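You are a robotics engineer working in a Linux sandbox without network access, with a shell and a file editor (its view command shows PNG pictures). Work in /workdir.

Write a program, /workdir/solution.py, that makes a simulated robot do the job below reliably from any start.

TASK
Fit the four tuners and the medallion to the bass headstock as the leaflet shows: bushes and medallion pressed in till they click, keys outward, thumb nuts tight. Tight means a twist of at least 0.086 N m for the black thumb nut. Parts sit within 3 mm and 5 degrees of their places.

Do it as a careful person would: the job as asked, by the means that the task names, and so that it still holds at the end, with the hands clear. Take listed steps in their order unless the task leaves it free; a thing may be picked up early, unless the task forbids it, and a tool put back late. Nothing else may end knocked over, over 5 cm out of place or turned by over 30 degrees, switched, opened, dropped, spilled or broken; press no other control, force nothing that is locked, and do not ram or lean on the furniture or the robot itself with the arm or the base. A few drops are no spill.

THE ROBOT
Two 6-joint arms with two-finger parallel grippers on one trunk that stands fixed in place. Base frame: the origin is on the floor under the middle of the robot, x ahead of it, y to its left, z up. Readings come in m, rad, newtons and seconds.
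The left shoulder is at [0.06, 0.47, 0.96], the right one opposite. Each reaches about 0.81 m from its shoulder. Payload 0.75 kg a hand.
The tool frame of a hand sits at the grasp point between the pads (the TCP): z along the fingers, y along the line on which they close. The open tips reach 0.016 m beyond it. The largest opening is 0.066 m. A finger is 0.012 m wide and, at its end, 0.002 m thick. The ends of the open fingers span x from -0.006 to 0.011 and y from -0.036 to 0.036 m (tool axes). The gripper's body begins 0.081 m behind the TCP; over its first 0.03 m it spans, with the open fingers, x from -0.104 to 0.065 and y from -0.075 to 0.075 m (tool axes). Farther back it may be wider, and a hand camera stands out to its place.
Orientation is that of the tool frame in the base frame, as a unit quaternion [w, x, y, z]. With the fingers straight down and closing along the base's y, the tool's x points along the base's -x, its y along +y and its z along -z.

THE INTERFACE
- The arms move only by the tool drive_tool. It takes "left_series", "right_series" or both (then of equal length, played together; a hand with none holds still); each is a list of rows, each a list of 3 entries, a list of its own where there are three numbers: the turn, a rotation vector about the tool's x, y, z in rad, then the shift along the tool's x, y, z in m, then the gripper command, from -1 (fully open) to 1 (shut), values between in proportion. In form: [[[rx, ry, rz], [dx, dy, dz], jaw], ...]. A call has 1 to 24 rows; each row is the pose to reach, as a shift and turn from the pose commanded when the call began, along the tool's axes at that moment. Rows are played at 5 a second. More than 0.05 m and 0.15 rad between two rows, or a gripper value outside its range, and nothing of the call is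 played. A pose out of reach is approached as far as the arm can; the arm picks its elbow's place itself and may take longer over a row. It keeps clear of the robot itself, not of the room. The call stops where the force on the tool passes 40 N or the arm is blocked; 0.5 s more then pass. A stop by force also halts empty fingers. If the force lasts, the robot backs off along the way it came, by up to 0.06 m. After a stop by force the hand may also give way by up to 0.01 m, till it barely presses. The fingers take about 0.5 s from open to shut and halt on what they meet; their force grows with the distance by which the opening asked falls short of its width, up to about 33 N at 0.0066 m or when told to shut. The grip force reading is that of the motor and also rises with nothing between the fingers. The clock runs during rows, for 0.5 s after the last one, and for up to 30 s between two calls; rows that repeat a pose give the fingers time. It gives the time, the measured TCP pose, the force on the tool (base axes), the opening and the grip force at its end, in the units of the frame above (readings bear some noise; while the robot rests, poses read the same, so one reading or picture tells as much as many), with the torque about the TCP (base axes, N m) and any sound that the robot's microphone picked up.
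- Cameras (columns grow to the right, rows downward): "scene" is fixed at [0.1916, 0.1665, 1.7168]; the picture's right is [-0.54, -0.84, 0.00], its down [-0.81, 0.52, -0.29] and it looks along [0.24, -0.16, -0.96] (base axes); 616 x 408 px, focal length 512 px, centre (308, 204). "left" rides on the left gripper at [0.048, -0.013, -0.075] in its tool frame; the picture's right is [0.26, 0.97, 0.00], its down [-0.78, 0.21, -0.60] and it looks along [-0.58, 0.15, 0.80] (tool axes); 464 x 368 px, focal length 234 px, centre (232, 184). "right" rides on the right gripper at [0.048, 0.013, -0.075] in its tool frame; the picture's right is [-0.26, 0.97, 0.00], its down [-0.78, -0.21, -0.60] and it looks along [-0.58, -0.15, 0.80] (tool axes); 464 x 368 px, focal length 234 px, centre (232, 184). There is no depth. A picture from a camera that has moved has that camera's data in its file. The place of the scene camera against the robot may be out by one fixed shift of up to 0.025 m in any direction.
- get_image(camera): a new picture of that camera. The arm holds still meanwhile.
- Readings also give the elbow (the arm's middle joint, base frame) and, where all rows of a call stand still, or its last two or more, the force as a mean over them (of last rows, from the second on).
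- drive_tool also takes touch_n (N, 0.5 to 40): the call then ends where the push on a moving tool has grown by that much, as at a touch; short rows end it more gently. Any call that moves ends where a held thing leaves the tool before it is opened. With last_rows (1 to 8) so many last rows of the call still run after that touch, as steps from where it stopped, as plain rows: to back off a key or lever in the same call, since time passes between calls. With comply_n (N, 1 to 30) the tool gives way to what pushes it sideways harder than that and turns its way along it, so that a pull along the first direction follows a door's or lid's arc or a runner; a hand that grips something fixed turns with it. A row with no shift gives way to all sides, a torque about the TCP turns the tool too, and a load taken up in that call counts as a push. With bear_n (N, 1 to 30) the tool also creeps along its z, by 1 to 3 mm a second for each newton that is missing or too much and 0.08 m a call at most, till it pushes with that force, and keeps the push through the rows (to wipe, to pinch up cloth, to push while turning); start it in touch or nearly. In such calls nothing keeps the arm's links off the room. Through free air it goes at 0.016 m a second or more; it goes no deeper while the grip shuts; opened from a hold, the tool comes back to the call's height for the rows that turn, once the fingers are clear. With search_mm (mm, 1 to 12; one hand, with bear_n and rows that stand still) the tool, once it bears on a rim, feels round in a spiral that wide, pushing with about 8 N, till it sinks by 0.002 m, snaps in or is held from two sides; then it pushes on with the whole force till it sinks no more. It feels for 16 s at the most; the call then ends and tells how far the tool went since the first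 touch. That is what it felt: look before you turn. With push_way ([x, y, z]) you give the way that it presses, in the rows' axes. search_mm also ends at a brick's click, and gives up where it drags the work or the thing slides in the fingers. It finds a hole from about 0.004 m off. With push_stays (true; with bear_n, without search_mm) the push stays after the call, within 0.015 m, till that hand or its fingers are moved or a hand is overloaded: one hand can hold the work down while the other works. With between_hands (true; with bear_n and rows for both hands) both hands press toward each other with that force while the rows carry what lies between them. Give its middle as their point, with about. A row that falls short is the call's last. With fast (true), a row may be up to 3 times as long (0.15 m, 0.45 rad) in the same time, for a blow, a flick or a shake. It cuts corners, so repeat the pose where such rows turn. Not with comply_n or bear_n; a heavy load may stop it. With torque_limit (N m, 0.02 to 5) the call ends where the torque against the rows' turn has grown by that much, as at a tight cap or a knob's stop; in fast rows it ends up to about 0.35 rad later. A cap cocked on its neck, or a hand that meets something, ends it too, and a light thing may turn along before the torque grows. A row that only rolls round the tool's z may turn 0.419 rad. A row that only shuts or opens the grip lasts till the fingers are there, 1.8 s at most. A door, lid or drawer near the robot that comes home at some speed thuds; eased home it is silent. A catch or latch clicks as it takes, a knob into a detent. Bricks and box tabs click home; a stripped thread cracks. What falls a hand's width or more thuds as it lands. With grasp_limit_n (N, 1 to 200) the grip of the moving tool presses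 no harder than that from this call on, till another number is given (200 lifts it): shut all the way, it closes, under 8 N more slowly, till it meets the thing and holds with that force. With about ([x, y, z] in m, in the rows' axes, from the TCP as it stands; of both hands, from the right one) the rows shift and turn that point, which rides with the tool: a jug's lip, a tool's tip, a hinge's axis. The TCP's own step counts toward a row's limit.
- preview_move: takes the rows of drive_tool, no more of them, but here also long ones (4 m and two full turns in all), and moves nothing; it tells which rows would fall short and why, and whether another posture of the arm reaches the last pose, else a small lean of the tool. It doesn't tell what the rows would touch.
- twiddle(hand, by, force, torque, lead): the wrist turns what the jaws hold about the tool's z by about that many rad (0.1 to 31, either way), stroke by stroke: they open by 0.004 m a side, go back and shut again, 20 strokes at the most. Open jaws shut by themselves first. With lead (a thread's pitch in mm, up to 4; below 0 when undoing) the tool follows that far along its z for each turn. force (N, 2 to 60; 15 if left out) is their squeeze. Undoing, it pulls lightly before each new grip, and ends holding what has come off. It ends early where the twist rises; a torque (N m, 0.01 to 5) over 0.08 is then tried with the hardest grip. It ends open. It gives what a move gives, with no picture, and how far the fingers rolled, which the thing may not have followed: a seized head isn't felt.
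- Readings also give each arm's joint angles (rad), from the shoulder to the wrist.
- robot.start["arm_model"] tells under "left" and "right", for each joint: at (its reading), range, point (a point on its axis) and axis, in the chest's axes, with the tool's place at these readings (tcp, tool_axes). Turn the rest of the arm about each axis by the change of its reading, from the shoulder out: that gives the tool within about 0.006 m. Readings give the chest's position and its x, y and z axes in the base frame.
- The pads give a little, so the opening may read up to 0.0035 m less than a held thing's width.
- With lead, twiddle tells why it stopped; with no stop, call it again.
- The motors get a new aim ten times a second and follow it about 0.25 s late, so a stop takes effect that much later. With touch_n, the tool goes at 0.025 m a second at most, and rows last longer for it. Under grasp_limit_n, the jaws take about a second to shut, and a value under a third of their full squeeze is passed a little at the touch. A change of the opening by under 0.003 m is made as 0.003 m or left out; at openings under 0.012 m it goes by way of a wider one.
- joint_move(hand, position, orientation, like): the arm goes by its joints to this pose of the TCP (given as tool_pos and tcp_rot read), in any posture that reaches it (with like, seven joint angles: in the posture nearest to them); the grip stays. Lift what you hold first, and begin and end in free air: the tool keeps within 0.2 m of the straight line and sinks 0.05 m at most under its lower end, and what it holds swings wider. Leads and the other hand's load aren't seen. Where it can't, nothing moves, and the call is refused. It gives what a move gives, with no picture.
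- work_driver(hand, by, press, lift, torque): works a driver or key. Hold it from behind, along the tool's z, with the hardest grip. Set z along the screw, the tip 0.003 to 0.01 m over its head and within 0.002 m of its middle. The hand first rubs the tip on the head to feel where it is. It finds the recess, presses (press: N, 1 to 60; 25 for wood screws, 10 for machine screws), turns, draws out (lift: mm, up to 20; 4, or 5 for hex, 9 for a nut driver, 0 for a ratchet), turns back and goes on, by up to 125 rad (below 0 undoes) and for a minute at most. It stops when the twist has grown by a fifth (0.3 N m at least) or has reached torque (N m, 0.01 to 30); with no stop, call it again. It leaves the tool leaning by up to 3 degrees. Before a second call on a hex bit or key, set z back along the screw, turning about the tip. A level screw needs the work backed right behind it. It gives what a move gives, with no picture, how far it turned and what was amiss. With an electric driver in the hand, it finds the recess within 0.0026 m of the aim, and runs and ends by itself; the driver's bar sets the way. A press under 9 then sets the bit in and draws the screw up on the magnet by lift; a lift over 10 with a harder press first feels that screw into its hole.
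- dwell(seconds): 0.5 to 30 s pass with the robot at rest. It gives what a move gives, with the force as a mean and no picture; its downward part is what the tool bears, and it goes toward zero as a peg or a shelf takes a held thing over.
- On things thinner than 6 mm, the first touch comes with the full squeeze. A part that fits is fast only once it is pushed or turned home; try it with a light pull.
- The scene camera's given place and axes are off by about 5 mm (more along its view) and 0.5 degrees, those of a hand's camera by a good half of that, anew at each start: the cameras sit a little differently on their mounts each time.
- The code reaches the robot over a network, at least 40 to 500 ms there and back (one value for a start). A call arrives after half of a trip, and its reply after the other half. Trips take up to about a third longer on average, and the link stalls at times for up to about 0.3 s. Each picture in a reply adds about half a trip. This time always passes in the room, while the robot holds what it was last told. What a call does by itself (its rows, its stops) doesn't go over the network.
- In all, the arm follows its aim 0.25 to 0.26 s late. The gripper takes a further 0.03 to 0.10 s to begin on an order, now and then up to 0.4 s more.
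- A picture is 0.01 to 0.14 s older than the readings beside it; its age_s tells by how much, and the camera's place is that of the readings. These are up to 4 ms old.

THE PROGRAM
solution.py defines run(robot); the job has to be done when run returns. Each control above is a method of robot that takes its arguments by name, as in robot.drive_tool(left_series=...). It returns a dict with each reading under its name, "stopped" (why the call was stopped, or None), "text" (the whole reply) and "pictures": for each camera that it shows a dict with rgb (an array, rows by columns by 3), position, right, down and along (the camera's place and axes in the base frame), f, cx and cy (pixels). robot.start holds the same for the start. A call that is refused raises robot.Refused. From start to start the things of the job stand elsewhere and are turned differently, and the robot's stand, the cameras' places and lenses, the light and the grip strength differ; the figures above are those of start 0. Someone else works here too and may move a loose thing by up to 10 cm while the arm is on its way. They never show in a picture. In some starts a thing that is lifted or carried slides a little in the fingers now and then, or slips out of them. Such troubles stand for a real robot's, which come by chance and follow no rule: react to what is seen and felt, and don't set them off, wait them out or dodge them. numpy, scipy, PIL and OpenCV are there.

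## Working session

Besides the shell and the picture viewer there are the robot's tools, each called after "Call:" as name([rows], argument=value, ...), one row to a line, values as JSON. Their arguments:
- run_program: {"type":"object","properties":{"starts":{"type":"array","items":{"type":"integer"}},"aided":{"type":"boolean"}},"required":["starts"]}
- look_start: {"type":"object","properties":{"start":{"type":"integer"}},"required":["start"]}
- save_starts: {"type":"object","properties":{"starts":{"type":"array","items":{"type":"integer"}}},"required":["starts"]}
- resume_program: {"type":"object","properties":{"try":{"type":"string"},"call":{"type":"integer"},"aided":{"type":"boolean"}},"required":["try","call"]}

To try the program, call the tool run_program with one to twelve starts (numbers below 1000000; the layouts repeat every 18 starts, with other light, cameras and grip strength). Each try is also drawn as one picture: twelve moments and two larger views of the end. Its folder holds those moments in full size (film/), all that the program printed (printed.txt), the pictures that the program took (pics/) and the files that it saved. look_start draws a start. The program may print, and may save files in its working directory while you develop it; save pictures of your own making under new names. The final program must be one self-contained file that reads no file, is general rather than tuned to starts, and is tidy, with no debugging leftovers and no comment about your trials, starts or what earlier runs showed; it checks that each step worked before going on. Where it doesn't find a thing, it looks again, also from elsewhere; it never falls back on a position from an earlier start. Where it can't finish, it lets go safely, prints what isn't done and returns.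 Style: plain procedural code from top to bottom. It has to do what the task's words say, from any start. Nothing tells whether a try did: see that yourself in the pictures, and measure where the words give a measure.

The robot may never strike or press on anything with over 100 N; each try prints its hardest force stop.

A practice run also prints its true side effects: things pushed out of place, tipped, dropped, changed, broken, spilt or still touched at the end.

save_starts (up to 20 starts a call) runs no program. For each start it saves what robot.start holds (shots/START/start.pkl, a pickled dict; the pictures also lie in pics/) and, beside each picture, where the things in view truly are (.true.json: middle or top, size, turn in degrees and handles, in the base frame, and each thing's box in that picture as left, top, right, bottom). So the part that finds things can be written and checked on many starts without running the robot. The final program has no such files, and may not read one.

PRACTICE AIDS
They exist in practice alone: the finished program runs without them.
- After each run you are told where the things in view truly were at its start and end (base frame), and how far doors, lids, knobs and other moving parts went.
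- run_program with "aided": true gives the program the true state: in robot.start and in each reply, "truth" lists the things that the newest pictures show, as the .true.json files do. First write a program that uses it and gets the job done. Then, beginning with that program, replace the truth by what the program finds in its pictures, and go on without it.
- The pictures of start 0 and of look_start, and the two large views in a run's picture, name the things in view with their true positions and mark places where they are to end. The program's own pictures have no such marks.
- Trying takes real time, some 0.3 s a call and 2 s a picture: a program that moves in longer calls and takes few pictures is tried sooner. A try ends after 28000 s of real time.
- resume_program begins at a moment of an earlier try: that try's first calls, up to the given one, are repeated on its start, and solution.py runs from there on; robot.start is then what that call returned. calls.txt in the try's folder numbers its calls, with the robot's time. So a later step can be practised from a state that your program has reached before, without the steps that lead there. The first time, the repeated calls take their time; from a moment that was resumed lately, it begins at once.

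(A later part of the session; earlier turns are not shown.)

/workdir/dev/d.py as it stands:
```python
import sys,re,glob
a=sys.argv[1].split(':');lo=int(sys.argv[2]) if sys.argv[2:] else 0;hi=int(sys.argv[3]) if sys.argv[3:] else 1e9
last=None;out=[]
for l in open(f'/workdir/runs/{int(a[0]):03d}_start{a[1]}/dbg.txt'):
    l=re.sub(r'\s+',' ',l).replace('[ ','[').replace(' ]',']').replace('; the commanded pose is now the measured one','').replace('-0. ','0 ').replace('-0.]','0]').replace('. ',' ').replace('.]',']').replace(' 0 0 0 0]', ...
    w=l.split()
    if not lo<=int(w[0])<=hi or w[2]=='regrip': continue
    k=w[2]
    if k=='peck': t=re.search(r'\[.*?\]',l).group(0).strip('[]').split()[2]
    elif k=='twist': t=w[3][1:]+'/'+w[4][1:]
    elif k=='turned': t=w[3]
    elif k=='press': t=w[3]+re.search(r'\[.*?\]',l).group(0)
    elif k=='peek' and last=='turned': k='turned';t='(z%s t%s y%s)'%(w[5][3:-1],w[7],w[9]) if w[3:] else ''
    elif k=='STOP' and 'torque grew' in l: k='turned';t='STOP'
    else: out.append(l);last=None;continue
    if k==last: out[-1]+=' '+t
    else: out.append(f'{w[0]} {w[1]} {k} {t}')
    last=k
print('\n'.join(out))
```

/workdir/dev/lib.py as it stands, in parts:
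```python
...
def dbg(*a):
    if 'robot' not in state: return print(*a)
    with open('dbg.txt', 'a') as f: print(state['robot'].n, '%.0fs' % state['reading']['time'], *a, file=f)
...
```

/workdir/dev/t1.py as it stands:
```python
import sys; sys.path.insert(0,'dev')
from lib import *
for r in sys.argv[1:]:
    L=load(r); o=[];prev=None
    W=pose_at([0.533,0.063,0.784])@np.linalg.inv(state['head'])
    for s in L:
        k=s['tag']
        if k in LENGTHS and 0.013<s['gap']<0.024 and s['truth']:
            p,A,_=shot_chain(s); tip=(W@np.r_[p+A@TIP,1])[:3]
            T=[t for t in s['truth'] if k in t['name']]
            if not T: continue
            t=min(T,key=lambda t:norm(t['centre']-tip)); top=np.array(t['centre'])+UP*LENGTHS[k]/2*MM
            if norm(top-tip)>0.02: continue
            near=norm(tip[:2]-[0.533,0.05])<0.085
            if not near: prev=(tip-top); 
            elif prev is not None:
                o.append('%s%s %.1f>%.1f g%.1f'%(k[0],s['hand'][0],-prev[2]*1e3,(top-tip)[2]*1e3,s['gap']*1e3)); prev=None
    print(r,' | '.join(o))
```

Call:
run_program(starts=[1,2,3,9,10,11,12,13,14,15,16,17], aided=true)

```text
start 1: the program ran to its end; ended at 937 s after 698 calls; force stops 1, the hardest at 598 N; side effects: none; picture: runs/039_start1/film.png
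truly, at the start (base frame, m): tuner plate middle [0.461, 0.142, 0.746], turned -88.0 degrees; geared string post middle [0.441, -0.069, 0.769], turned -90.0 degrees; tuner plate middle [0.433, 0.295, 0.746], turned -68.0 degrees; geared string post middle [0.441, -0.123, 0.769], turned -90.0 degrees; tuner plate middle [0.568, 0.176, 0.746], turned -80.0 degrees; geared string post middle [0.441, -0.177, 0.769], turned -90.0 degrees; tuner plate middle [0.571, 0.329, 0.746], turned -76.0 degrees; geared string post middle [0.441, -0.231, 0.769], turned -90.0 degrees; brass bush middle [0.361, 0.18, 0.757], turned -91.0 degrees; black thumb nut middle [0.361, -0.07, 0.766], turned -90.0 degrees; brass bush middle [0.361, 0.13, 0.757], turned -90.0 degrees; black thumb nut middle [0.361, -0.12, 0.766], turned -90.0 degrees; brass bush middle [0.35, 0.097, 0.757], turned -88.0 degrees; black thumb nut middle [0.361, -0.17, 0.766], turned -90.0 degrees; brass bush middle [0.361, 0.03, 0.757], turned -90.0 degrees; black thumb nut middle [0.361, -0.22, 0.766], turned -90.0 degrees
truly, at the end (base frame, m): tuner plate middle [0.442, 0.049, 0.746], turned -77.0 degrees; tuner plate middle [0.433, 0.295, 0.746], turned -68.0 degrees; tuner plate middle [0.568, 0.176, 0.746], turned -80.0 degrees; tuner plate middle [0.571, 0.329, 0.746], turned -76.0 degrees; geared string post middle [0.441, -0.231, 0.769], turned -90.0 degrees; brass bush middle [0.419, 0.109, 0.747], turned 27.0 degrees; black thumb nut middle [0.361, -0.07, 0.766], turned -90.0 degrees; brass bush middle [0.361, 0.13, 0.757], turned -90.0 degrees; black thumb nut middle [0.361, -0.12, 0.766], turned -90.0 degrees; brass bush middle [0.35, 0.097, 0.757], turned -88.0 degrees; black thumb nut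 middle [0.361, -0.17, 0.766], turned -90.0 degrees; brass bush middle [0.361, 0.03, 0.757], turned -90.0 degrees; black thumb nut middle [0.361, -0.22, 0.766], turned -90.0 degrees; tuner leaflet middle [0.726, 0.055, 0.873], turned -90.0 degrees; black wound coil middle [0.527, 0.478, 0.746], turned -94.0 degrees; red jumper middle [0.461, 0.484, 0.748], turned -78.0 degrees
GAVE UP the bush does not click

start 2: the program ran to its end; ended at 1187 s after 778 calls; force stops 0; side effects: none; picture: runs/039_start2/film.png
truly, at the start (base frame, m): tuner plate middle [0.46, 0.117, 0.746], turned -120.0 degrees; geared string post middle [0.441, -0.069, 0.769], turned -90.0 degrees; tuner plate middle [0.453, 0.282, 0.746], turned -59.0 degrees; geared string post middle [0.441, -0.123, 0.769], turned -90.0 degrees; tuner plate middle [0.574, 0.203, 0.746], turned -89.0 degrees; geared string post middle [0.441, -0.177, 0.769], turned -90.0 degrees; tuner plate middle [0.614, 0.334, 0.746], turned -62.0 degrees; geared string post middle [0.441, -0.231, 0.769], turned -90.0 degrees; brass bush middle [0.361, 0.18, 0.757], turned -90.0 degrees; black thumb nut middle [0.361, -0.07, 0.766], turned -90.0 degrees; brass bush middle [0.354, 0.115, 0.757], turned -93.0 degrees; black thumb nut middle [0.361, -0.12, 0.766], turned -90.0 degrees; brass bush middle [0.361, 0.08, 0.757], turned -90.0 degrees; black thumb nut middle [0.361, -0.17, 0.766], turned -90.0 degrees; brass bush middle [0.361, 0.03, 0.757], turned -90.0 degrees; black thumb nut middle [0.361, -0.22, 0.766], turned -90.0 degrees
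truly, at the end (base frame, m): tuner plate middle [0.46, 0.117, 0.746], turned -120.0 degrees; geared string post middle [0.441, -0.069, 0.769], turned -90.0 degrees; tuner plate middle [0.453, 0.282, 0.746], turned -59.0 degrees; geared string post middle [0.441, -0.123, 0.769], turned -90.0 degrees; tuner plate middle [0.574, 0.203, 0.746], turned -89.0 degrees; geared string post middle [0.441, -0.177, 0.769], turned -90.0 degrees; tuner plate middle [0.614, 0.334, 0.746], turned -62.0 degrees; geared string post middle [0.441, -0.231, 0.769], turned -90.0 degrees; brass bush middle [0.512, 0.108, 0.78], turned -93.0 degrees; black thumb nut middle [0.361, -0.07, 0.766], turned -90.0 degrees; brass bush middle [0.554, 0.088, 0.78], turned -85.0 degrees; black thumb nut middle [0.361, -0.12, 0.766], turned -90.0 degrees; brass bush middle [0.37, 0.08, 0.759], turned -87.0 degrees; black thumb nut middle [0.361, -0.17, 0.766], turned -90.0 degrees; brass bush middle [0.361, 0.03, 0.757], turned -90.0 degrees; black thumb nut middle [0.361, -0.22, 0.766], turned -90.0 degrees
GAVE UP no bush could be put at its place

start 3: the program ran to its end; ended at 2822 s after 1579 calls; force stops 0; side effects: none; picture: runs/039_start3/film.png
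truly, at the start (base frame, m): tuner plate middle [0.456, 0.178, 0.746], turned -79.0 degrees; geared string post middle [0.441, -0.069, 0.769], turned -90.0 degrees; tuner plate middle [0.464, 0.287, 0.746], turned -81.0 degrees; geared string post middle [0.441, -0.123, 0.769], turned -90.0 degrees; tuner plate middle [0.58, 0.207, 0.746], turned -89.0 degrees; geared string post middle [0.441, -0.177, 0.769], turned -90.0 degrees; tuner plate middle [0.685, 0.312, 0.746], turned -72.0 degrees; geared string post middle [0.441, -0.231, 0.769], turned -90.0 degrees; brass bush middle [0.354, 0.195, 0.757], turned -90.0 degrees; black thumb nut middle [0.361, -0.07, 0.766], turned -90.0 degrees; brass bush middle [0.358, 0.155, 0.757], turned -105.0 degrees; black thumb nut middle [0.361, -0.12, 0.766], turned -90.0 degrees; brass bush middle [0.363, 0.112, 0.757], turned -89.0 degrees; black thumb nut middle [0.361, -0.17, 0.766], turned -90.0 degrees; brass bush middle [0.355, 0.048, 0.757], turned -86.0 degrees; black thumb nut middle [0.361, -0.22, 0.766], turned -90.0 degrees
truly, at the end (base frame, m): tuner plate middle [0.578, 0.018, 0.79], turned 90.0 degrees; geared string post middle [0.512, 0.108, 0.772], turned -78.0 degrees; tuner plate middle [0.578, 0.088, 0.79], turned 90.0 degrees; geared string post middle [0.554, 0.088, 0.772], turned -66.0 degrees; tuner plate middle [0.487, 0.109, 0.79], turned -90.0 degrees; geared string post middle [0.512, 0.038, 0.772], turned -81.0 degrees; tuner plate middle [0.488, 0.038, 0.79], turned -90.0 degrees; geared string post middle [0.554, 0.018, 0.772], turned -80.0 degrees; black thumb nut middle [0.554, 0.111, 0.796], turned -67.0 degrees; black thumb nut middle [0.512, 0.085, 0.796], turned -70.0 degrees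; black thumb nut middle [0.554, 0.041, 0.796], turned -58.0 degrees; black thumb nut middle [0.512, 0.015, 0.796], turned -93.0 degrees; round blue medallion middle [0.533, -0.024, 0.783], turned -99.0 degrees; red jumper middle [0.461, 0.484, 0.748], turned -78.0 degrees; black wound coil middle [0.527, 0.478, 0.746], turned -94.0 degrees; cream wound coil middle [0.587, 0.478, 0.746], turned -87.0 degrees
DONE

start 9: the program ran to its end; ended at 2448 s after 1612 calls; force stops 0; side effects: none; picture: runs/039_start9/film.png
truly, at the start (base frame, m): tuner plate middle [0.446, 0.147, 0.746], turned -73.0 degrees; geared string post middle [0.441, -0.069, 0.769], turned -90.0 degrees; tuner plate middle [0.445, 0.299, 0.746], turned -90.0 degrees; geared string post middle [0.441, -0.123, 0.769], turned -90.0 degrees; tuner plate middle [0.558, 0.193, 0.746], turned -93.0 degrees; geared string post middle [0.441, -0.177, 0.769], turned -90.0 degrees; tuner plate middle [0.581, 0.335, 0.746], turned -101.0 degrees; geared string post middle [0.441, -0.231, 0.769], turned -90.0 degrees; brass bush middle [0.361, 0.18, 0.757], turned -90.0 degrees; black thumb nut middle [0.361, -0.07, 0.766], turned -90.0 degrees; brass bush middle [0.361, 0.13, 0.757], turned -90.0 degrees; black thumb nut middle [0.361, -0.12, 0.766], turned -90.0 degrees; brass bush middle [0.361, 0.08, 0.757], turned -90.0 degrees; black thumb nut middle [0.361, -0.17, 0.766], turned -90.0 degrees; brass bush middle [0.361, 0.03, 0.757], turned -90.0 degrees; black thumb nut middle [0.361, -0.22, 0.766], turned -90.0 degrees
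truly, at the end (base frame, m): tuner plate middle [0.578, 0.017, 0.79], turned 90.0 degrees; geared string post middle [0.512, 0.108, 0.772], turned -73.0 degrees; tuner plate middle [0.578, 0.087, 0.79], turned 90.0 degrees; geared string post middle [0.554, 0.088, 0.772], turned -73.0 degrees; tuner plate middle [0.488, 0.039, 0.79], turned -90.0 degrees; geared string post middle [0.512, 0.038, 0.772], turned -78.0 degrees; tuner plate middle [0.488, 0.108, 0.79], turned -90.0 degrees; geared string post middle [0.554, 0.018, 0.772], turned -77.0 degrees; black thumb nut middle [0.554, 0.111, 0.796], turned 114.0 degrees; black thumb nut middle [0.512, 0.085, 0.796], turned -60.0 degrees; black thumb nut middle [0.554, 0.041, 0.796], turned -64.0 degrees; black thumb nut middle [0.512, 0.015, 0.796], turned -80.0 degrees; round blue medallion middle [0.533, -0.024, 0.783], turned -102.0 degrees; black wound coil middle [0.527, 0.478, 0.746], turned -94.0 degrees; cream wound coil middle [0.587, 0.478, 0.746], turned -87.0 degrees
DONE

start 10: the program ran to its end; ended at 2285 s after 1558 calls; force stops 0; side effects: none; picture: runs/039_start10/film.png
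truly, at the start (base frame, m): tuner plate middle [0.452, 0.125, 0.746], turned -86.0 degrees; geared string post middle [0.441, -0.069, 0.769], turned -90.0 degrees; tuner plate middle [0.443, 0.311, 0.746], turned -107.0 degrees; geared string post middle [0.441, -0.123, 0.769], turned -90.0 degrees; tuner plate middle [0.557, 0.202, 0.746], turned -80.0 degrees; geared string post middle [0.441, -0.177, 0.769], turned -90.0 degrees; tuner plate middle [0.583, 0.346, 0.746], turned -77.0 degrees; geared string post middle [0.441, -0.231, 0.769], turned -90.0 degrees; brass bush middle [0.361, 0.18, 0.757], turned -90.0 degrees; black thumb nut middle [0.361, -0.07, 0.766], turned -90.0 degrees; brass bush middle [0.361, 0.129, 0.757], turned -86.0 degrees; black thumb nut middle [0.361, -0.12, 0.766], turned -90.0 degrees; brass bush middle [0.361, 0.08, 0.757], turned -90.0 degrees; black thumb nut middle [0.361, -0.17, 0.766], turned -90.0 degrees; brass bush middle [0.354, 0.045, 0.757], turned -94.0 degrees; black thumb nut middle [0.361, -0.22, 0.766], turned -90.0 degrees
truly, at the end (base frame, m): tuner plate middle [0.578, 0.018, 0.79], turned 90.0 degrees; geared string post middle [0.512, 0.108, 0.772], turned -66.0 degrees; tuner plate middle [0.578, 0.088, 0.79], turned 90.0 degrees; geared string post middle [0.554, 0.088, 0.772], turned -66.0 degrees; tuner plate middle [0.488, 0.039, 0.79], turned -90.0 degrees; geared string post middle [0.512, 0.038, 0.772], turned -87.0 degrees; tuner plate middle [0.488, 0.108, 0.79], turned -90.0 degrees; geared string post middle [0.554, 0.018, 0.772], turned -80.0 degrees; black thumb nut middle [0.554, 0.111, 0.796], turned -71.0 degrees; black thumb nut middle [0.512, 0.085, 0.796], turned -63.0 degrees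; black thumb nut middle [0.554, 0.041, 0.796], turned -56.0 degrees; black thumb nut middle [0.512, 0.015, 0.796], turned -97.0 degrees; round blue medallion middle [0.533, -0.024, 0.783], turned -102.0 degrees; black wound coil middle [0.527, 0.478, 0.746], turned -94.0 degrees; cream wound coil middle [0.587, 0.478, 0.746], turned -87.0 degrees
DONE

start 11: the program ran to its end; ended at 2669 s after 1668 calls; force stops 1, the hardest at 40 N; side effects: none; picture: runs/039_start11/film.png
truly, at the start (base frame, m): tuner plate middle [0.465, 0.171, 0.746], turned -104.0 degrees; geared string post middle [0.441, -0.069, 0.769], turned -90.0 degrees; tuner plate middle [0.407, 0.273, 0.746], turned -95.0 degrees; geared string post middle [0.441, -0.123, 0.769], turned -90.0 degrees; tuner plate middle [0.576, 0.194, 0.746], turned -84.0 degrees; geared string post middle [0.441, -0.177, 0.769], turned -90.0 degrees; tuner plate middle [0.569, 0.319, 0.746], turned -63.0 degrees; geared string post middle [0.441, -0.231, 0.769], turned -90.0 degrees; brass bush middle [0.352, 0.166, 0.757], turned -80.0 degrees; black thumb nut middle [0.361, -0.07, 0.766], turned -90.0 degrees; brass bush middle [0.361, 0.13, 0.757], turned -90.0 degrees; black thumb nut middle [0.361, -0.12, 0.766], turned -90.0 degrees; brass bush middle [0.361, 0.08, 0.757], turned -90.0 degrees; black thumb nut middle [0.361, -0.17, 0.766], turned -90.0 degrees; brass bush middle [0.373, 0.016, 0.757], turned -89.0 degrees; black thumb nut middle [0.361, -0.22, 0.766], turned -90.0 degrees
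truly, at the end (base frame, m): tuner plate middle [0.578, 0.018, 0.79], turned 91.0 degrees; geared string post middle [0.512, 0.108, 0.772], turned -73.0 degrees; tuner plate middle [0.578, 0.088, 0.79], turned 90.0 degrees; geared string post middle [0.554, 0.088, 0.772], turned -67.0 degrees; tuner plate middle [0.488, 0.038, 0.79], turned -90.0 degrees; geared string post middle [0.512, 0.038, 0.772], turned -80.0 degrees; tuner plate middle [0.488, 0.108, 0.79], turned -90.0 degrees; geared string post middle [0.554, 0.018, 0.772], turned -75.0 degrees; black thumb nut middle [0.554, 0.111, 0.796], turned -77.0 degrees; black thumb nut middle [0.512, 0.085, 0.796], turned -57.0 degrees; black thumb nut middle [0.554, 0.041, 0.796], turned -77.0 degrees; black thumb nut middle [0.512, 0.015, 0.796], turned -84.0 degrees; round blue medallion middle [0.533, -0.024, 0.783], turned -102.0 degrees; black wound coil middle [0.527, 0.478, 0.746], turned -94.0 degrees; cream wound coil middle [0.587, 0.478, 0.746], turned -87.0 degrees
DONE

start 12: the program ran to its end; ended at 2700 s after 1809 calls; force stops 0; side effects: none; picture: runs/039_start12/film.png
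truly, at the start (base frame, m): tuner plate middle [0.451, 0.163, 0.746], turned -77.0 degrees; geared string post middle [0.441, -0.069, 0.769], turned -90.0 degrees; tuner plate middle [0.407, 0.343, 0.746], turned -111.0 degrees; geared string post middle [0.441, -0.123, 0.769], turned -90.0 degrees; tuner plate middle [0.553, 0.22, 0.746], turned -89.0 degrees; geared string post middle [0.441, -0.177, 0.769], turned -90.0 degrees; tuner plate middle [0.67, 0.317, 0.746], turned -89.0 degrees; geared string post middle [0.441, -0.231, 0.769], turned -90.0 degrees; brass bush middle [0.369, 0.166, 0.757], turned -97.0 degrees; black thumb nut middle [0.361, -0.07, 0.766], turned -90.0 degrees; brass bush middle [0.361, 0.13, 0.757], turned -90.0 degrees; black thumb nut middle [0.361, -0.12, 0.766], turned -90.0 degrees; brass bush middle [0.35, 0.093, 0.757], turned -88.0 degrees; black thumb nut middle [0.361, -0.17, 0.766], turned -90.0 degrees; brass bush middle [0.372, 0.048, 0.757], turned -89.0 degrees; black thumb nut middle [0.361, -0.22, 0.766], turned -90.0 degrees
truly, at the end (base frame, m): tuner plate middle [0.578, 0.018, 0.79], turned 90.0 degrees; geared string post middle [0.512, 0.108, 0.772], turned -70.0 degrees; tuner plate middle [0.578, 0.088, 0.79], turned 90.0 degrees; geared string post middle [0.554, 0.088, 0.772], turned -75.0 degrees; tuner plate middle [0.488, 0.109, 0.79], turned -90.0 degrees; geared string post middle [0.512, 0.038, 0.772], turned -77.0 degrees; tuner plate middle [0.487, 0.037, 0.79], turned -88.0 degrees; geared string post middle [0.554, 0.018, 0.772], turned -87.0 degrees; black thumb nut middle [0.554, 0.111, 0.796], turned -62.0 degrees; black thumb nut middle [0.512, 0.085, 0.796], turned -60.0 degrees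; black thumb nut middle [0.554, 0.041, 0.796], turned -57.0 degrees; black thumb nut middle [0.512, 0.015, 0.796], turned -77.0 degrees; round blue medallion middle [0.533, -0.024, 0.783], turned -103.0 degrees; red jumper middle [0.461, 0.484, 0.748], turned -78.0 degrees; black wound coil middle [0.527, 0.478, 0.746], turned -94.0 degrees; cream wound coil middle [0.587, 0.478, 0.746], turned -87.0 degrees
DONE

start 13: the program ran to its end; ended at 2223 s after 1552 calls; force stops 0; side effects: none; picture: runs/039_start13/film.png
truly, at the start (base frame, m): tuner plate middle [0.47, 0.202, 0.746], turned -87.0 degrees; geared string post middle [0.441, -0.069, 0.769], turned -90.0 degrees; tuner plate middle [0.452, 0.328, 0.746], turned -127.0 degrees; geared string post middle [0.441, -0.123, 0.769], turned -90.0 degrees; tuner plate middle [0.571, 0.21, 0.746], turned -89.0 degrees; geared string post middle [0.441, -0.177, 0.769], turned -90.0 degrees; tuner plate middle [0.697, 0.293, 0.746], turned -102.0 degrees; geared string post middle [0.441, -0.231, 0.769], turned -90.0 degrees; brass bush middle [0.361, 0.179, 0.757], turned -95.0 degrees; black thumb nut middle [0.361, -0.07, 0.766], turned -90.0 degrees; brass bush middle [0.355, 0.115, 0.757], turned -86.0 degrees; black thumb nut middle [0.361, -0.12, 0.766], turned -90.0 degrees; brass bush middle [0.361, 0.08, 0.757], turned -90.0 degrees; black thumb nut middle [0.361, -0.17, 0.766], turned -90.0 degrees; brass bush middle [0.361, 0.03, 0.757], turned -90.0 degrees; black thumb nut middle [0.361, -0.22, 0.766], turned -90.0 degrees
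truly, at the end (base frame, m): tuner plate middle [0.578, 0.017, 0.79], turned 90.0 degrees; geared string post middle [0.512, 0.108, 0.772], turned -70.0 degrees; tuner plate middle [0.578, 0.088, 0.79], turned 90.0 degrees; geared string post middle [0.554, 0.088, 0.772], turned -69.0 degrees; tuner plate middle [0.487, 0.109, 0.79], turned -89.0 degrees; geared string post middle [0.512, 0.038, 0.772], turned -80.0 degrees; tuner plate middle [0.488, 0.039, 0.79], turned -90.0 degrees; geared string post middle [0.554, 0.018, 0.772], turned -81.0 degrees; black thumb nut middle [0.554, 0.111, 0.796], turned -77.0 degrees; black thumb nut middle [0.512, 0.085, 0.796], turned 129.0 degrees; black thumb nut middle [0.554, 0.041, 0.796], turned -100.0 degrees; black thumb nut middle [0.512, 0.015, 0.796], turned -82.0 degrees; round blue medallion middle [0.533, -0.024, 0.783], turned -101.0 degrees; red jumper middle [0.461, 0.484, 0.748], turned -78.0 degrees; steel pole piece middle [0.371, 0.513, 0.755], turned -90.0 degrees; black wound coil middle [0.527, 0.478, 0.746], turned -94.0 degrees
DONE

start 14: the program ran to its end; ended at 2320 s after 1668 calls; force stops 0; side effects: none; picture: runs/039_start14/film.png
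truly, at the start (base frame, m): tuner plate middle [0.461, 0.171, 0.746], turned -117.0 degrees; geared string post middle [0.441, -0.069, 0.769], turned -90.0 degrees; tuner plate middle [0.409, 0.295, 0.746], turned -127.0 degrees; geared string post middle [0.441, -0.123, 0.769], turned -90.0 degrees; tuner plate middle [0.59, 0.203, 0.746], turned -87.0 degrees; geared string post middle [0.441, -0.177, 0.769], turned -90.0 degrees; tuner plate middle [0.697, 0.299, 0.746], turned -47.0 degrees; geared string post middle [0.441, -0.231, 0.769], turned -90.0 degrees; brass bush middle [0.358, 0.165, 0.757], turned -92.0 degrees; black thumb nut middle [0.361, -0.07, 0.766], turned -90.0 degrees; brass bush middle [0.368, 0.115, 0.757], turned -98.0 degrees; black thumb nut middle [0.361, -0.12, 0.766], turned -90.0 degrees; brass bush middle [0.361, 0.08, 0.757], turned -90.0 degrees; black thumb nut middle [0.361, -0.17, 0.766], turned -90.0 degrees; brass bush middle [0.353, 0.016, 0.757], turned -89.0 degrees; black thumb nut middle [0.361, -0.22, 0.766], turned -90.0 degrees
truly, at the end (base frame, m): tuner plate middle [0.579, 0.018, 0.79], turned 91.0 degrees; geared string post middle [0.512, 0.108, 0.772], turned -74.0 degrees; tuner plate middle [0.578, 0.088, 0.79], turned 90.0 degrees; geared string post middle [0.554, 0.088, 0.772], turned -66.0 degrees; tuner plate middle [0.488, 0.109, 0.79], turned -90.0 degrees; geared string post middle [0.512, 0.038, 0.772], turned -84.0 degrees; tuner plate middle [0.488, 0.039, 0.79], turned -90.0 degrees; geared string post middle [0.554, 0.018, 0.772], turned -80.0 degrees; black thumb nut middle [0.554, 0.111, 0.796], turned -56.0 degrees; black thumb nut middle [0.512, 0.085, 0.796], turned -62.0 degrees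; black thumb nut middle [0.554, 0.041, 0.796], turned -62.0 degrees; black thumb nut middle [0.512, 0.015, 0.796], turned -100.0 degrees; round blue medallion middle [0.533, -0.024, 0.783], turned -105.0 degrees; tuner leaflet middle [0.712, -0.062, 0.873], turned -87.0 degrees
DONE

start 15: the program ran to its end; ended at 2491 s after 1697 calls; force stops 0; side effects: none; picture: runs/039_start15/film.png
truly, at the start (base frame, m): tuner plate middle [0.445, 0.088, 0.746], turned -90.0 degrees; geared string post middle [0.441, -0.069, 0.769], turned -90.0 degrees; tuner plate middle [0.428, 0.304, 0.746], turned -120.0 degrees; geared string post middle [0.441, -0.123, 0.769], turned -90.0 degrees; tuner plate middle [0.512, 0.196, 0.746], turned -84.0 degrees; geared string post middle [0.441, -0.177, 0.769], turned -90.0 degrees; tuner plate middle [0.56, 0.351, 0.746], turned -87.0 degrees; geared string post middle [0.441, -0.231, 0.769], turned -90.0 degrees; brass bush middle [0.371, 0.166, 0.757], turned -93.0 degrees; black thumb nut middle [0.361, -0.07, 0.766], turned -90.0 degrees; brass bush middle [0.352, 0.116, 0.757], turned -87.0 degrees; black thumb nut middle [0.361, -0.12, 0.766], turned -90.0 degrees; brass bush middle [0.361, 0.08, 0.757], turned -90.0 degrees; black thumb nut middle [0.361, -0.17, 0.766], turned -90.0 degrees; brass bush middle [0.361, 0.03, 0.757], turned -90.0 degrees; black thumb nut middle [0.361, -0.22, 0.766], turned -90.0 degrees
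truly, at the end (base frame, m): tuner plate middle [0.488, 0.039, 0.79], turned -91.0 degrees; geared string post middle [0.512, 0.108, 0.772], turned -70.0 degrees; tuner plate middle [0.578, 0.087, 0.79], turned 90.0 degrees; geared string post middle [0.554, 0.088, 0.772], turned -72.0 degrees; tuner plate middle [0.487, 0.108, 0.79], turned -88.0 degrees; geared string post middle [0.512, 0.038, 0.772], turned -82.0 degrees; tuner plate middle [0.578, 0.018, 0.79], turned 90.0 degrees; geared string post middle [0.554, 0.018, 0.772], turned -78.0 degrees; black thumb nut middle [0.554, 0.111, 0.796], turned -60.0 degrees; black thumb nut middle [0.512, 0.085, 0.796], turned 125.0 degrees; black thumb nut middle [0.554, 0.041, 0.796], turned -35.0 degrees; black thumb nut middle [0.512, 0.015, 0.796], turned -89.0 degrees; round blue medallion middle [0.533, -0.024, 0.783], turned -106.0 degrees
DONE

start 16: the program ran to its end; ended at 2228 s after 1561 calls; force stops 0; side effects: none; picture: runs/039_start16/film.png
truly, at the start (base frame, m): tuner plate middle [0.45, 0.182, 0.746], turned -67.0 degrees; geared string post middle [0.441, -0.069, 0.769], turned -90.0 degrees; tuner plate middle [0.414, 0.327, 0.746], turned -74.0 degrees; geared string post middle [0.441, -0.123, 0.769], turned -90.0 degrees; tuner plate middle [0.579, 0.196, 0.746], turned -77.0 degrees; geared string post middle [0.441, -0.177, 0.769], turned -90.0 degrees; tuner plate middle [0.579, 0.319, 0.746], turned -84.0 degrees; geared string post middle [0.441, -0.231, 0.769], turned -90.0 degrees; brass bush middle [0.354, 0.166, 0.757], turned -99.0 degrees; black thumb nut middle [0.361, -0.07, 0.766], turned -90.0 degrees; brass bush middle [0.361, 0.13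, 0.757], turned -90.0 degrees; black thumb nut middle [0.361, -0.12, 0.766], turned -90.0 degrees; brass bush middle [0.361, 0.08, 0.757], turned -90.0 degrees; black thumb nut middle [0.361, -0.17, 0.766], turned -90.0 degrees; brass bush middle [0.368, 0.015, 0.757], turned -90.0 degrees; black thumb nut middle [0.361, -0.22, 0.766], turned -90.0 degrees
truly, at the end (base frame, m): tuner plate middle [0.578, 0.017, 0.79], turned 90.0 degrees; geared string post middle [0.512, 0.108, 0.772], turned -70.0 degrees; tuner plate middle [0.578, 0.087, 0.79], turned 90.0 degrees; geared string post middle [0.554, 0.088, 0.772], turned -69.0 degrees; tuner plate middle [0.488, 0.038, 0.79], turned -90.0 degrees; geared string post middle [0.512, 0.038, 0.772], turned -79.0 degrees; tuner plate middle [0.488, 0.109, 0.79], turned -90.0 degrees; geared string post middle [0.554, 0.018, 0.772], turned -89.0 degrees; black thumb nut middle [0.554, 0.111, 0.796], turned -62.0 degrees; black thumb nut middle [0.512, 0.085, 0.796], turned -83.0 degrees; black thumb nut middle [0.554, 0.041, 0.796], turned -83.0 degrees; black thumb nut middle [0.512, 0.015, 0.796], turned -77.0 degrees; round blue medallion middle [0.533, -0.024, 0.783], turned -102.0 degrees; red jumper middle [0.461, 0.484, 0.748], turned -78.0 degrees; black wound coil middle [0.527, 0.478, 0.746], turned -94.0 degrees; cream wound coil middle [0.587, 0.478, 0.746], turned -87.0 degrees
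DONE

start 17: the program ran to its end; ended at 3348 s after 1620 calls; force stops 1, the hardest at 40 N; side effects: none; picture: runs/039_start17/film.png
truly, at the start (base frame, m): tuner plate middle [0.469, 0.22, 0.746], turned -76.0 degrees; geared string post middle [0.441, -0.069, 0.769], turned -90.0 degrees; tuner plate middle [0.468, 0.348, 0.746], turned -73.0 degrees; geared string post middle [0.441, -0.123, 0.769], turned -90.0 degrees; tuner plate middle [0.581, 0.215, 0.746], turned -95.0 degrees; geared string post middle [0.441, -0.177, 0.769], turned -90.0 degrees; tuner plate middle [0.704, 0.24, 0.746], turned -69.0 degrees; geared string post middle [0.441, -0.231, 0.769], turned -90.0 degrees; brass bush middle [0.365, 0.165, 0.757], turned -96.0 degrees; black thumb nut middle [0.361, -0.07, 0.766], turned -90.0 degrees; brass bush middle [0.361, 0.13, 0.757], turned -90.0 degrees; black thumb nut middle [0.361, -0.12, 0.766], turned -90.0 degrees; brass bush middle [0.361, 0.08, 0.757], turned -90.0 degrees; black thumb nut middle [0.361, -0.17, 0.766], turned -90.0 degrees; brass bush middle [0.361, 0.03, 0.757], turned -90.0 degrees; black thumb nut middle [0.361, -0.22, 0.766], turned -90.0 degrees
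truly, at the end (base frame, m): tuner plate middle [0.578, 0.017, 0.79], turned 91.0 degrees; geared string post middle [0.441, -0.069, 0.769], turned -90.0 degrees; tuner plate middle [0.578, 0.087, 0.79], turned 89.0 degrees; geared string post middle [0.441, -0.123, 0.769], turned -90.0 degrees; tuner plate middle [0.488, 0.108, 0.79], turned -89.0 degrees; geared string post middle [0.441, -0.177, 0.769], turned -90.0 degrees; tuner plate middle [0.704, 0.24, 0.746], turned -69.0 degrees; brass bush middle [0.512, 0.108, 0.78], turned -104.0 degrees; black thumb nut middle [0.361, -0.07, 0.766], turned -90.0 degrees; brass bush middle [0.554, 0.088, 0.78], turned -83.0 degrees; black thumb nut middle [0.361, -0.12, 0.766], turned -90.0 degrees; brass bush middle [0.512, 0.038, 0.78], turned -80.0 degrees; black thumb nut middle [0.361, -0.17, 0.766], turned -90.0 degrees; brass bush middle [0.554, 0.018, 0.78], turned -65.0 degrees; black thumb nut middle [0.361, -0.22, 0.766], turned -90.0 degrees; round blue medallion middle [0.361, -0.02, 0.757], turned -90.0 degrees
GAVE UP no plate could be put at its place
```

```bash
cd /workdir; cat > dev/ev.sh <<'E'
#!/bin/bash
for d in /workdir/runs/$(printf %03d $1)_start*; do echo "== ${d##*start}: $(grep -E "MISHAP|STOP|GONE|GAVE|HEARD|WRONG|NOTE" $d/dbg.txt | grep -v "torque grew" | grep -v "HEARD snap$" | sed -E 's/; the commanded.*//; s/\(the readings.*//; s/stopped in //; s/ hand\)/)/; s/ [0-9]+s / /; s/the force on the tool passed its limit at //; s/the held thing //' | grep -v "MISHAP row" | tr -s ' ' | head -${2:-8} | tr '\n' '|')"; done
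E
chmod +x dev/ev.sh; dev/ev.sh 39
```

```text
== 1: 154 STOP row 3 (left): 598 N |258 MISHAP the bush does not click|369 MISHAP the bush does not click|489 MISHAP the bush does not click|597 MISHAP the bush does not click|698 MISHAP the bush does not click|698 GAVE UP the bush does not click|
== 10: 
== 11: 94 GONE bush [0.42 0.28 0.77]|206 STOP row 2 (left): 40 N |396 GONE plate [0.43 0.28 0.74]|
== 12: 387 MISHAP the plate has been moved|1545 STOP row 5 (right): left the tool|
== 13: 302 GONE bush [0.59 0.43 0.77]|487 GONE plate [0.6 0.2 0.74]|
== 14: 1455 STOP row 6 (right): left the tool|1542 WRONG|
== 15: 465 STOP row 23 (left): the arm was blocked (hand on something outside)|1574 WRONG|
== 16: 
== 17: 268 MISHAP the bush does not go in|281 WRONG|439 WRONG|615 STOP row 3 (left): 40 N |832 STOP row 5 (left): left the tool|931 STOP row 7 (left): left the tool|1252 MISHAP no loose plate is to be seen|1324 MISHAP no loose plate is to be seen|
== 2: 455 MISHAP the bush does not go in|468 WRONG|477 GONE bush [0.38 0.08 0.76]|488 GONE bush [0.38 0.08 0.76]|499 GONE bush [0.38 0.08 0.76]|510 GONE bush [0.38 0.08 0.76]|521 GONE bush [0.38 0.08 0.76]|521 MISHAP no loose bush is to be seen|
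== 3: 446 GONE plate [0.48 0.18 0.75]|1326 WRONG|
== 9: 
```

```bash
cd /workdir; python dev/d.py 39:1 50 175 | grep -v SURVEY | cut -c1-200
```

```text
53 88s SIDE [1.9 1 -1.2 -0.4 0.7 0] 0.8794681019525528
53 88s SIDE [5.3 -1.3 -0.1 0.4 -0.2 -0.2] 0.8906604354683283
53 88s CAL [2.7 8.8 2.7 0 0 1] [0.43 0.34 0.3 0.32 0.18 0.2 0.26 0.14 0.18 0.12 0.13 0.13 0.1 0.13 0.17 0.22 0.21] [2.11 -1.02 1.09 -2.54 0.84 -4.04] [0.03 0.12 -1.21 2.62 -1.02 -1.51]
84 176s CHECKPOINT bush
91 182s head [-0.2 0.2 0 0 0 0.1]
91 182s sight3 [-1.3 2.1 2.1 0 0 -1.1] 0.62
91 182s placed 0 [0.361, 0.13, 0.757] tilt 0 yaw -90.0
98 189s sight3 [0.7 -1 -2.2 0 0 0] 0.91
98 189s FETCH bush left lean 18
101 192s sight1 [0.2 -0.1] 0.78
102 194s at [0.2 0.1 0] F [-2 0 -1] gap 0.0338
104 195s hold [0.5 0.6] 0.74 tilt 0.0 gap 0.0163 [0.361, 0.18, 0.757] tilt 0 yaw -91.0
105 198s held [-1.2 0.8 67.7] F [-2 -1 -3] gap 0.0163
108 202s hold [0 0] 0.84 tilt 0.1 gap 0.0163 [0.513, 0.107, 0.797] tilt 0 yaw -86.0
108 202s head [0.4 0.2 0.1 0 0 -0.1]
109 203s peck 2.7 0.1 -1.4 -1.7 -1.6 -0.9 -0.9 -0.8 -0.8 -1.1 -2.1 -2.2 -2.2 -2.2 -2.2 -2.3 -2.3 -2.3
127 225s peek [0.513, 0.107, 0.79] tilt 2 yaw -88.0
136 233s head [0.2 0.3]
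136 233s sight3 [-1.6 1.1 5.2 0 0 -1] 0.83
136 233s placed 0 [0.512, 0.108, 0.786] tilt 14 yaw -89.0
138 235s head [0.4 -0.1 0 0 0 -0.1]
146 246s over [-0.3 -0.1 0.9] F [-6 0 0] gap 0.0095
147 247s press 1[0.2 1.2 0.3] 6[0.4 1.4 -0.3] 12[0.1 1.6 -1] 18[0.1 1.5 -1.1] 22[0 1.6 -1.8]
154 256s STOP stopped in row 3 (left hand): the force on the tool passed its limit at 598 N (the readings are from after the stop)
155 256s peek [0.419, 0.109, 0.747] tilt 0 yaw 27.0
157 258s head [-0.2 -0.1 0 0 0 -0.1]
164 267s over [0 0.2 1.7] F [-2 -1 0] gap 0.0129
165 269s press 1[-0.5 0.6 0.1] 6[-2.6 0.5 -3.1] 12[-2.4 0.5 -3.3] 18[-2.5 0.4 -3.4] 22[-2.5 0.3 -3.5] 25[-2.4 0.4 -3.7]
173 279s peek [0.419, 0.109, 0.747] tilt 0 yaw 27.0
175 280s head [-0.1 0.2 0 0 0 -0.1]
```

```bash
cd /workdir; for s in 2 17 3 9 10 11 12 13 14 15 16; do echo "== $s"; python dev/d.py 39:$s | awk '/CHECKPOINT plate/{exit} {print}' | grep -E " peck | peek |sight3" | sed -E 's/^[0-9]+ [0-9]+s //' | awk '/^peck/{n=NF; printf "%d:",n-1; for(i=(n>6?n-4:2);i<=n;i++) printf " %s",$i; f=1; printf ";"; next} /^peek/&&f==1{printf " z%s t%s",$4,$6; f=2; next} /^sight3/&&f==2{printf " -> %s %s %s %s |",$2,$3,$4,$NF; f=0}'; echo; done;  python dev/t1.py 39:1 39:2 39:3 39:9 39:10 39:11 39:12 39:17 | cut -c1-330
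```

```text
== 2
9: -1.8 -1.8 -2.8 -3.3 -4.1; z0.787] t1 -> [0.6 -0.4 0.1 0.8 |3: -1.9 -2.4 -4.7; z0.787] t1 -> [-0.3 -0.5 0.5 0.84 |15: 13 13.5 14.4 14.5 15.2;20: 13.8 15.1 13.4 15.2 15.3;22: 20.7 20 18.6 16.8 16.9;26: 18.1 18.8 17.6 19.6 18.3;30: 17.4 17.5 18.5 17.9 19.4;
== 17
16: -0.4 -0.1 -0.3 -0.2 -0.2;18: 0.3 0.1 0.1 0.4 0.5;23: 0.1 0.1 0 -0.1 0;26: 0.2 -0.5 -0.2 -0.3 -0.2;32: -0.5 -0.3 -0.8 -0.5 -0.6;5: 2.5 -1 -2.7 -2.7 -3.7; z0.79] t0 -> [1.4 -0.3 -2.2 0.84 |20: -2.4 -2.3 -2.3 -2.4 -2.5; z0.79] t14 -> [3.3 -0.9 3.9 0.43 |9: -0.5 -0.9 -1.1 -2.2 -4.1; z0.787] t3 -> [1 0.2 -0.9 0.82 |9: 2.9 1.4 -0.1 -1.1 -3.6; z0.789] t1 -> [-0.5 0.5 0.5 0.87 |
== 3
9: -1.9 -2.3 -2.3 -2.6 -4.9; z0.786] t1 -> [0.7 -0.3 0.5 0.86 |9: -0.4 -1.3 -0.1 -1.4 -3.7; z0.787] t2 -> [0.1 -0.1 0.7 0.87 |5: 3.1 2 0.8 -1 -3.7; z0.788] t1 -> [0.2 -0.1 0.7 0.84 |9: -2.8 -2.9 -2.9 -2.8 -2.7; z0.789] t1 -> [0 -0.2 0.6 0.87 |
== 9
5: 3.6 3.4 0.5 -1.9 -3.6; z0.789] t0 -> [0.4 -0.1 0.3 0.87 |5: 1 -0.2 -0.5 -3 -3.6; z0.788] t2 -> [0.1 -0.6 0.3 0.87 |2: -0.1 -5.3; z0.787] t0 -> [0.5 -0.1 1.2 0.87 |21: -3.1 -3.3 -3.4 -3.4 -3.6; z0.788] t3 -> [-0.5 0.9 -0.1 0.85 |
== 10
2: -3.1 -6.9; z0.785] t1 -> [0.7 -0.3 1.7 0.86 |3: -0.3 -3 -3.7; z0.787] t0 -> [0.2 0.2 0.6 0.87 |6: 2.2 1.7 0.1 -0.7 -4.1; z0.788] t1 -> [0 0 0.8 0.85 |14: -1 -1.8 -2 -2.9 -3.1; z0.788] t3 -> [0 0.4 1.3 0.85 |
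== 11
16: -2.3 -2.3 -2.3 -2.3 -2.3; z0.789] t0 -> [0.5 0.2 0 0.81 |3: 0.6 -0.4 -3.5; z0.788] t0 -> [0.5 -0.1 1.4 0.84 |7: -1.5 -1.2 -2.8 -3.1 -5; z0.787] t1 -> [-0.1 0.2 0.2 0.8 |22: -3.1 -3.1 -3.1 -3.1 -2.8; z0.789] t3 -> [0.1 0 0.1 0.83 |
== 12
12: -1.2 -1.7 -1.7 -2.5 -4.1; z0.787] t0 -> [-0.3 -0.2 0.7 0.84 |6: 1.8 0.9 0.6 -2.2 -5.2; z0.787] t1 -> [-0.2 0.3 0.7 0.87 |5: 3.2 0.5 -1.5 -2.8 -4.7; z0.787] t1 -> [0.1 -0.2 1.4 0.86 |16: -3 -3.1 -3 -3 -2.8; z0.789] t1 -> [0.3 -0.2 1.6 0.85 |
== 13
3: 0.4 -1.7 -5.1; z0.787] t0 -> [0.7 -0.3 -0.1 0.87 |6: 0.9 0.2 -1.4 -2.7 -4.7; z0.787] t1 -> [0.1 0.4 0.5 0.87 |3: 3.4 -0.2 -4.1; z0.788] t1 -> [0.5 -0.2 0.5 0.86 |2: -2 -4.8; z0.788] t1 -> [-0.8 -0.5] 0.89 0.89 |
== 14
4: 1.8 -0.7 -3.2 -3.5; z0.79] t0 -> [0.1 -0.9 -1.1 0.86 |4: 2.5 1.8 -0.2 -4.3; z0.788] t0 -> [0 -0.4 -0.4 0.86 |3: 1.3 -1.5 -4; z0.788] t0 -> [0 0.1 0.8 0.86 |4: 0 -0.5 -2.7 -4.2; z0.787] t1 -> [-0.2 0.3 0.6 0.88 |
== 15
5: 5.2 3.4 2 -2.4 -4.6; z0.787] t1 -> [1.1 -0.4 0.2 0.87 |4: 3.4 -0.7 -1.8 -3.8; z0.788] t0 -> [0.1 -0.3 0.7 0.88 |7: -1.9 -2 -2.4 -3.3 -4.3; z0.787] t1 -> [0.5 -0.1 0.6 0.87 |2: -3.1 -3.6; z0.789] t0 -> [-0.4 0.4 0.9 0.87 |
== 16
7: 0.8 0.8 -1 -2.4 -5.4; z0.785] t0 -> [-0.2 -0.6 0 0.82 |12: -2.8 -2.7 -2.6 -2.6 -5.1; z0.787] t1 -> [0.3 -0.2 0.5 0.85 |6: 1.1 -1.2 -2.5 -2.6 -3.9; z0.788] t1 -> [0.2 -0.1 0.8 0.83 |12: -1.4 -3 -3.2 -3.2 -3; z0.789] t1 -> [-0.3 -1 -0.1 0.87 |
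39:1 bl 8.0>6.9 g16.3
39:2 bl 6.1>5.6 g16.3 | bl 6.2>6.1 g16.5 | bl 8.3>8.5 g16.8
39:3 bl 7.3>6.1 g16.3 | bl 8.0>6.9 g16.3 | bl 8.2>7.7 g16.6 | bl 8.6>6.4 g16.8 | nl 8.1>6.0 g16.8 | nl 7.5>6.1 g16.6 | nl 7.6>5.3 g16.3 | nr 8.8>8.2 g16.3 | pl 9.5>7.9 g21.1 | pl 10.5>8.9 g21.1 | pr 9.6>8.4 g21.1 | pr 9.7>8.5 g21.0
39:9 bl 6.8>7.7 g16.5 | bl 7.1>8.1 g16.7 | bl 7.4>7.9 g16.4 | bl 6.1>7.2 g16.9 | nl 6.2>7.8 g16.8 | nl 6.0>7.5 g16.8 | nl 4.3>6.5 g16.6 | nr 7.5>7.3 g16.4 | pl 7.4>8.9 g21.3 | pl 8.8>10.0 g21.3 | pr 11.1>10.0 g21.1 | pr 9.8>9.9 g21.3
39:10 bl 8.7>7.1 g16.4 | bl 7.7>6.8 g16.8 | bl 7.7>6.7 g16.8 | bl 7.4>6.0 g16.8 | nl 7.9>6.7 g16.4 | nl 9.0>8.6 g16.8 | nl 7.3>6.3 g16.4 | nr 10.2>7.5 g16.4 | pl 9.6>8.9 g21.2 | pl 8.1>8.3 g21.2 | pr 10.5>6.5 g21.2 | pr 11.2>9.5 g21.2
39:11 bl 7.0>6.3 g16.8 | bl 5.9>5.9 g16.5 | bl 7.4>7.4 g16.8 | bl 8.3>7.5 g16.8 | nl 9.5>8.6 g16.8 | nl 9.1>8.1 g16.8 | nl 7.6>6.5 g16.5 | nr 6.5>6.7 g16.3 | pl 9.0>8.3 g21.0 | pl 9.3>8.0 g21.0 | pr 7.3>7.5 g21.3 | pr 9.8>9.8 g21.3
39:12 bl 7.2>6.8 g16.2 | bl 7.9>6.9 g16.6 | bl 6.6>5.3 g16.6 | bl 7.0>5.7 g16.8 | nl 7.1>7.2 g16.6 | nl 8.0>8.0 g16.6 | nl 6.7>6.8 g16.2 | nr 7.7>6.9 g16.3 | pl 8.8>8.6 g21.1 | pl 7.6>8.6 g21.1 | pr 9.1>9.2 g21.1 | pr 9.5>9.3 g21.3
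39:17 bl 9.6>5.7 g16.2 | bl 13.3>9.3 g16.2 | bl 11.9>6.7 g16.6 | bl 9.6>6.2 g16.6 | bl 10.3>7.4 g16.9Exception ignored on flushing sys.stdout:
BrokenPipeError: [Errno 32] Broken pipe
```

```bash
cd /workdir; python dev/d.py 39:2 255 360 | cut -c1-170;  python dev/d.py 39:17 50 135 | grep -v SURVEY| cut -c1-220; grep -E "peck" runs/039_start2/dbg.txt | sed -n '13,20p' | tr -s ' '
```

```text
267 530s over [5.2 0.3 21.7] F [-7 0 -1] gap 0.0134
268 532s press 1[5.6 0.3 21.6] 6[3.4 0.1 19] 12[-2.1 0.9 10] 18[-5.4 1.4 0.1] 22[-5.7 1.8 -0.2] 25[-5.5 1.9 -0.2] 28[-5.5 1.9 -0.3]
277 545s peek [0.554, 0.088, 0.781] tilt 0 yaw -86.0
279 547s head [0 0.1 0.1 0 0 0]
293 574s over [0.9 0.6 3.4] F [6 0 -1] gap 0.0106
294 575s press 1[0.8 0.9 2.9] 6[0 1.1 0.5] 12[0.1 1.3 0.3]
297 580s HEARD snap
297 580s press 18[0.1 1.6 -0.6]
300 583s peek [0.554, 0.088, 0.78] tilt 0 yaw -85.0
301 585s CHECKPOINT bush
308 592s head [-0.1 0.1 -0.1 0 0 0]
308 592s sight3 [-2 1 -3.2 0 0 0.3] 0.62
308 592s placed 0 [0.554, 0.088, 0.78] tilt 0 yaw -85.0
315 601s sight3 [0.1 -0.4 -1.9 0 0 0] 0.93
315 601s FETCH bush left lean 18
319 606s sight1 [-0.3 0.2] 0.97
328 622s at [1.9 2.1 -0.5] F [4 0 0] gap 0.0336
330 623s hold [1.3 0.2] 0.98 tilt 0.0 gap 0.0168 [0.362, 0.08, 0.757] tilt 0 yaw -86.0
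331 627s held [-0.8 3.7 67.9] F [4 1 -1] gap 0.0168
334 631s hold [0 0 0 0 0 -0.1] 0.85 tilt 1.6 gap 0.0168 [0.512, 0.036, 0.806] tilt 1 yaw -76.0
334 631s head [-0.2 0]
335 633s peck 12.2 12.6 11 11.6 12.7 12.2 12.3 12.6 12.5 12.7 13 13.5 14.4 14.5 15.2
351 654s hold [0 0 0 0 0 -0.1] 0.84 tilt 1.5 gap 0.0168 [0.512, 0.035, 0.808] tilt 1 yaw -75.0
351 654s head [-0.2 0]
352 656s peck 14.6 15 15.1 14.9 15.2 15.1 15.7 14.9 15.4
53 104s SIDE [3.8 2.2 2.3 -1.4 -1.5 0.8] 0.887325977406584
53 104s SIDE [9.6 -4.1 6.2 -0.5 -1.1 -1.3] 0.8320708518762796
53 104s CAL [0.8 1.6 19.5 0 0 1.1] [0.74 0.44 0.52 0.45 0.36 0.15 0.2 0.29 0.64 0.16 0.16 0.16 0.16 0.19 0.21 0.29 0.25] [-0.99 -1.77 0.31 2.7 -0.03 -0.42] [0.03 -2.45 1.09 1.13 -1.43 2.29]
118 299s CHECKPOINT bush
125 307s head [0.6 0.8]
125 307s sight3 [0.4 2.3 2.3 0 0 -1.1] 0.55
125 307s placed 0 [0.361, 0.13, 0.757] tilt 0 yaw -90.0
132 316s sight3 [-1 -2.9 -3.5 0 0 0] 0.75
132 316s FETCH bush left lean 18
335 633s peck [-1.4 -0.6 12.2] F [ 5 0 -4] gap 0.0168
336 634s peck [-0.7 -1.8 12.6] F [ 7 1 -3] gap 0.0168
337 636s peck [-2.1 -1.3 11. ] F [11 1 -4] gap 0.0168
338 637s peck [-1.1 -0.6 11.6] F [-3 0 -2] gap 0.0168
339 638s peck [ 0.8 -1.2 12.7] F [12 1 -3] gap 0.0168
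340 640s peck [-0.5 -1.1 12.2] F [12 1 -2] gap 0.0168
341 641s peck [-0.7 -0.6 12.3] F [ 6 0 -4] gap 0.0168
342 643s peck [-0.1 -0.4 12.6] F [12 1 -3] gap 0.0168
```

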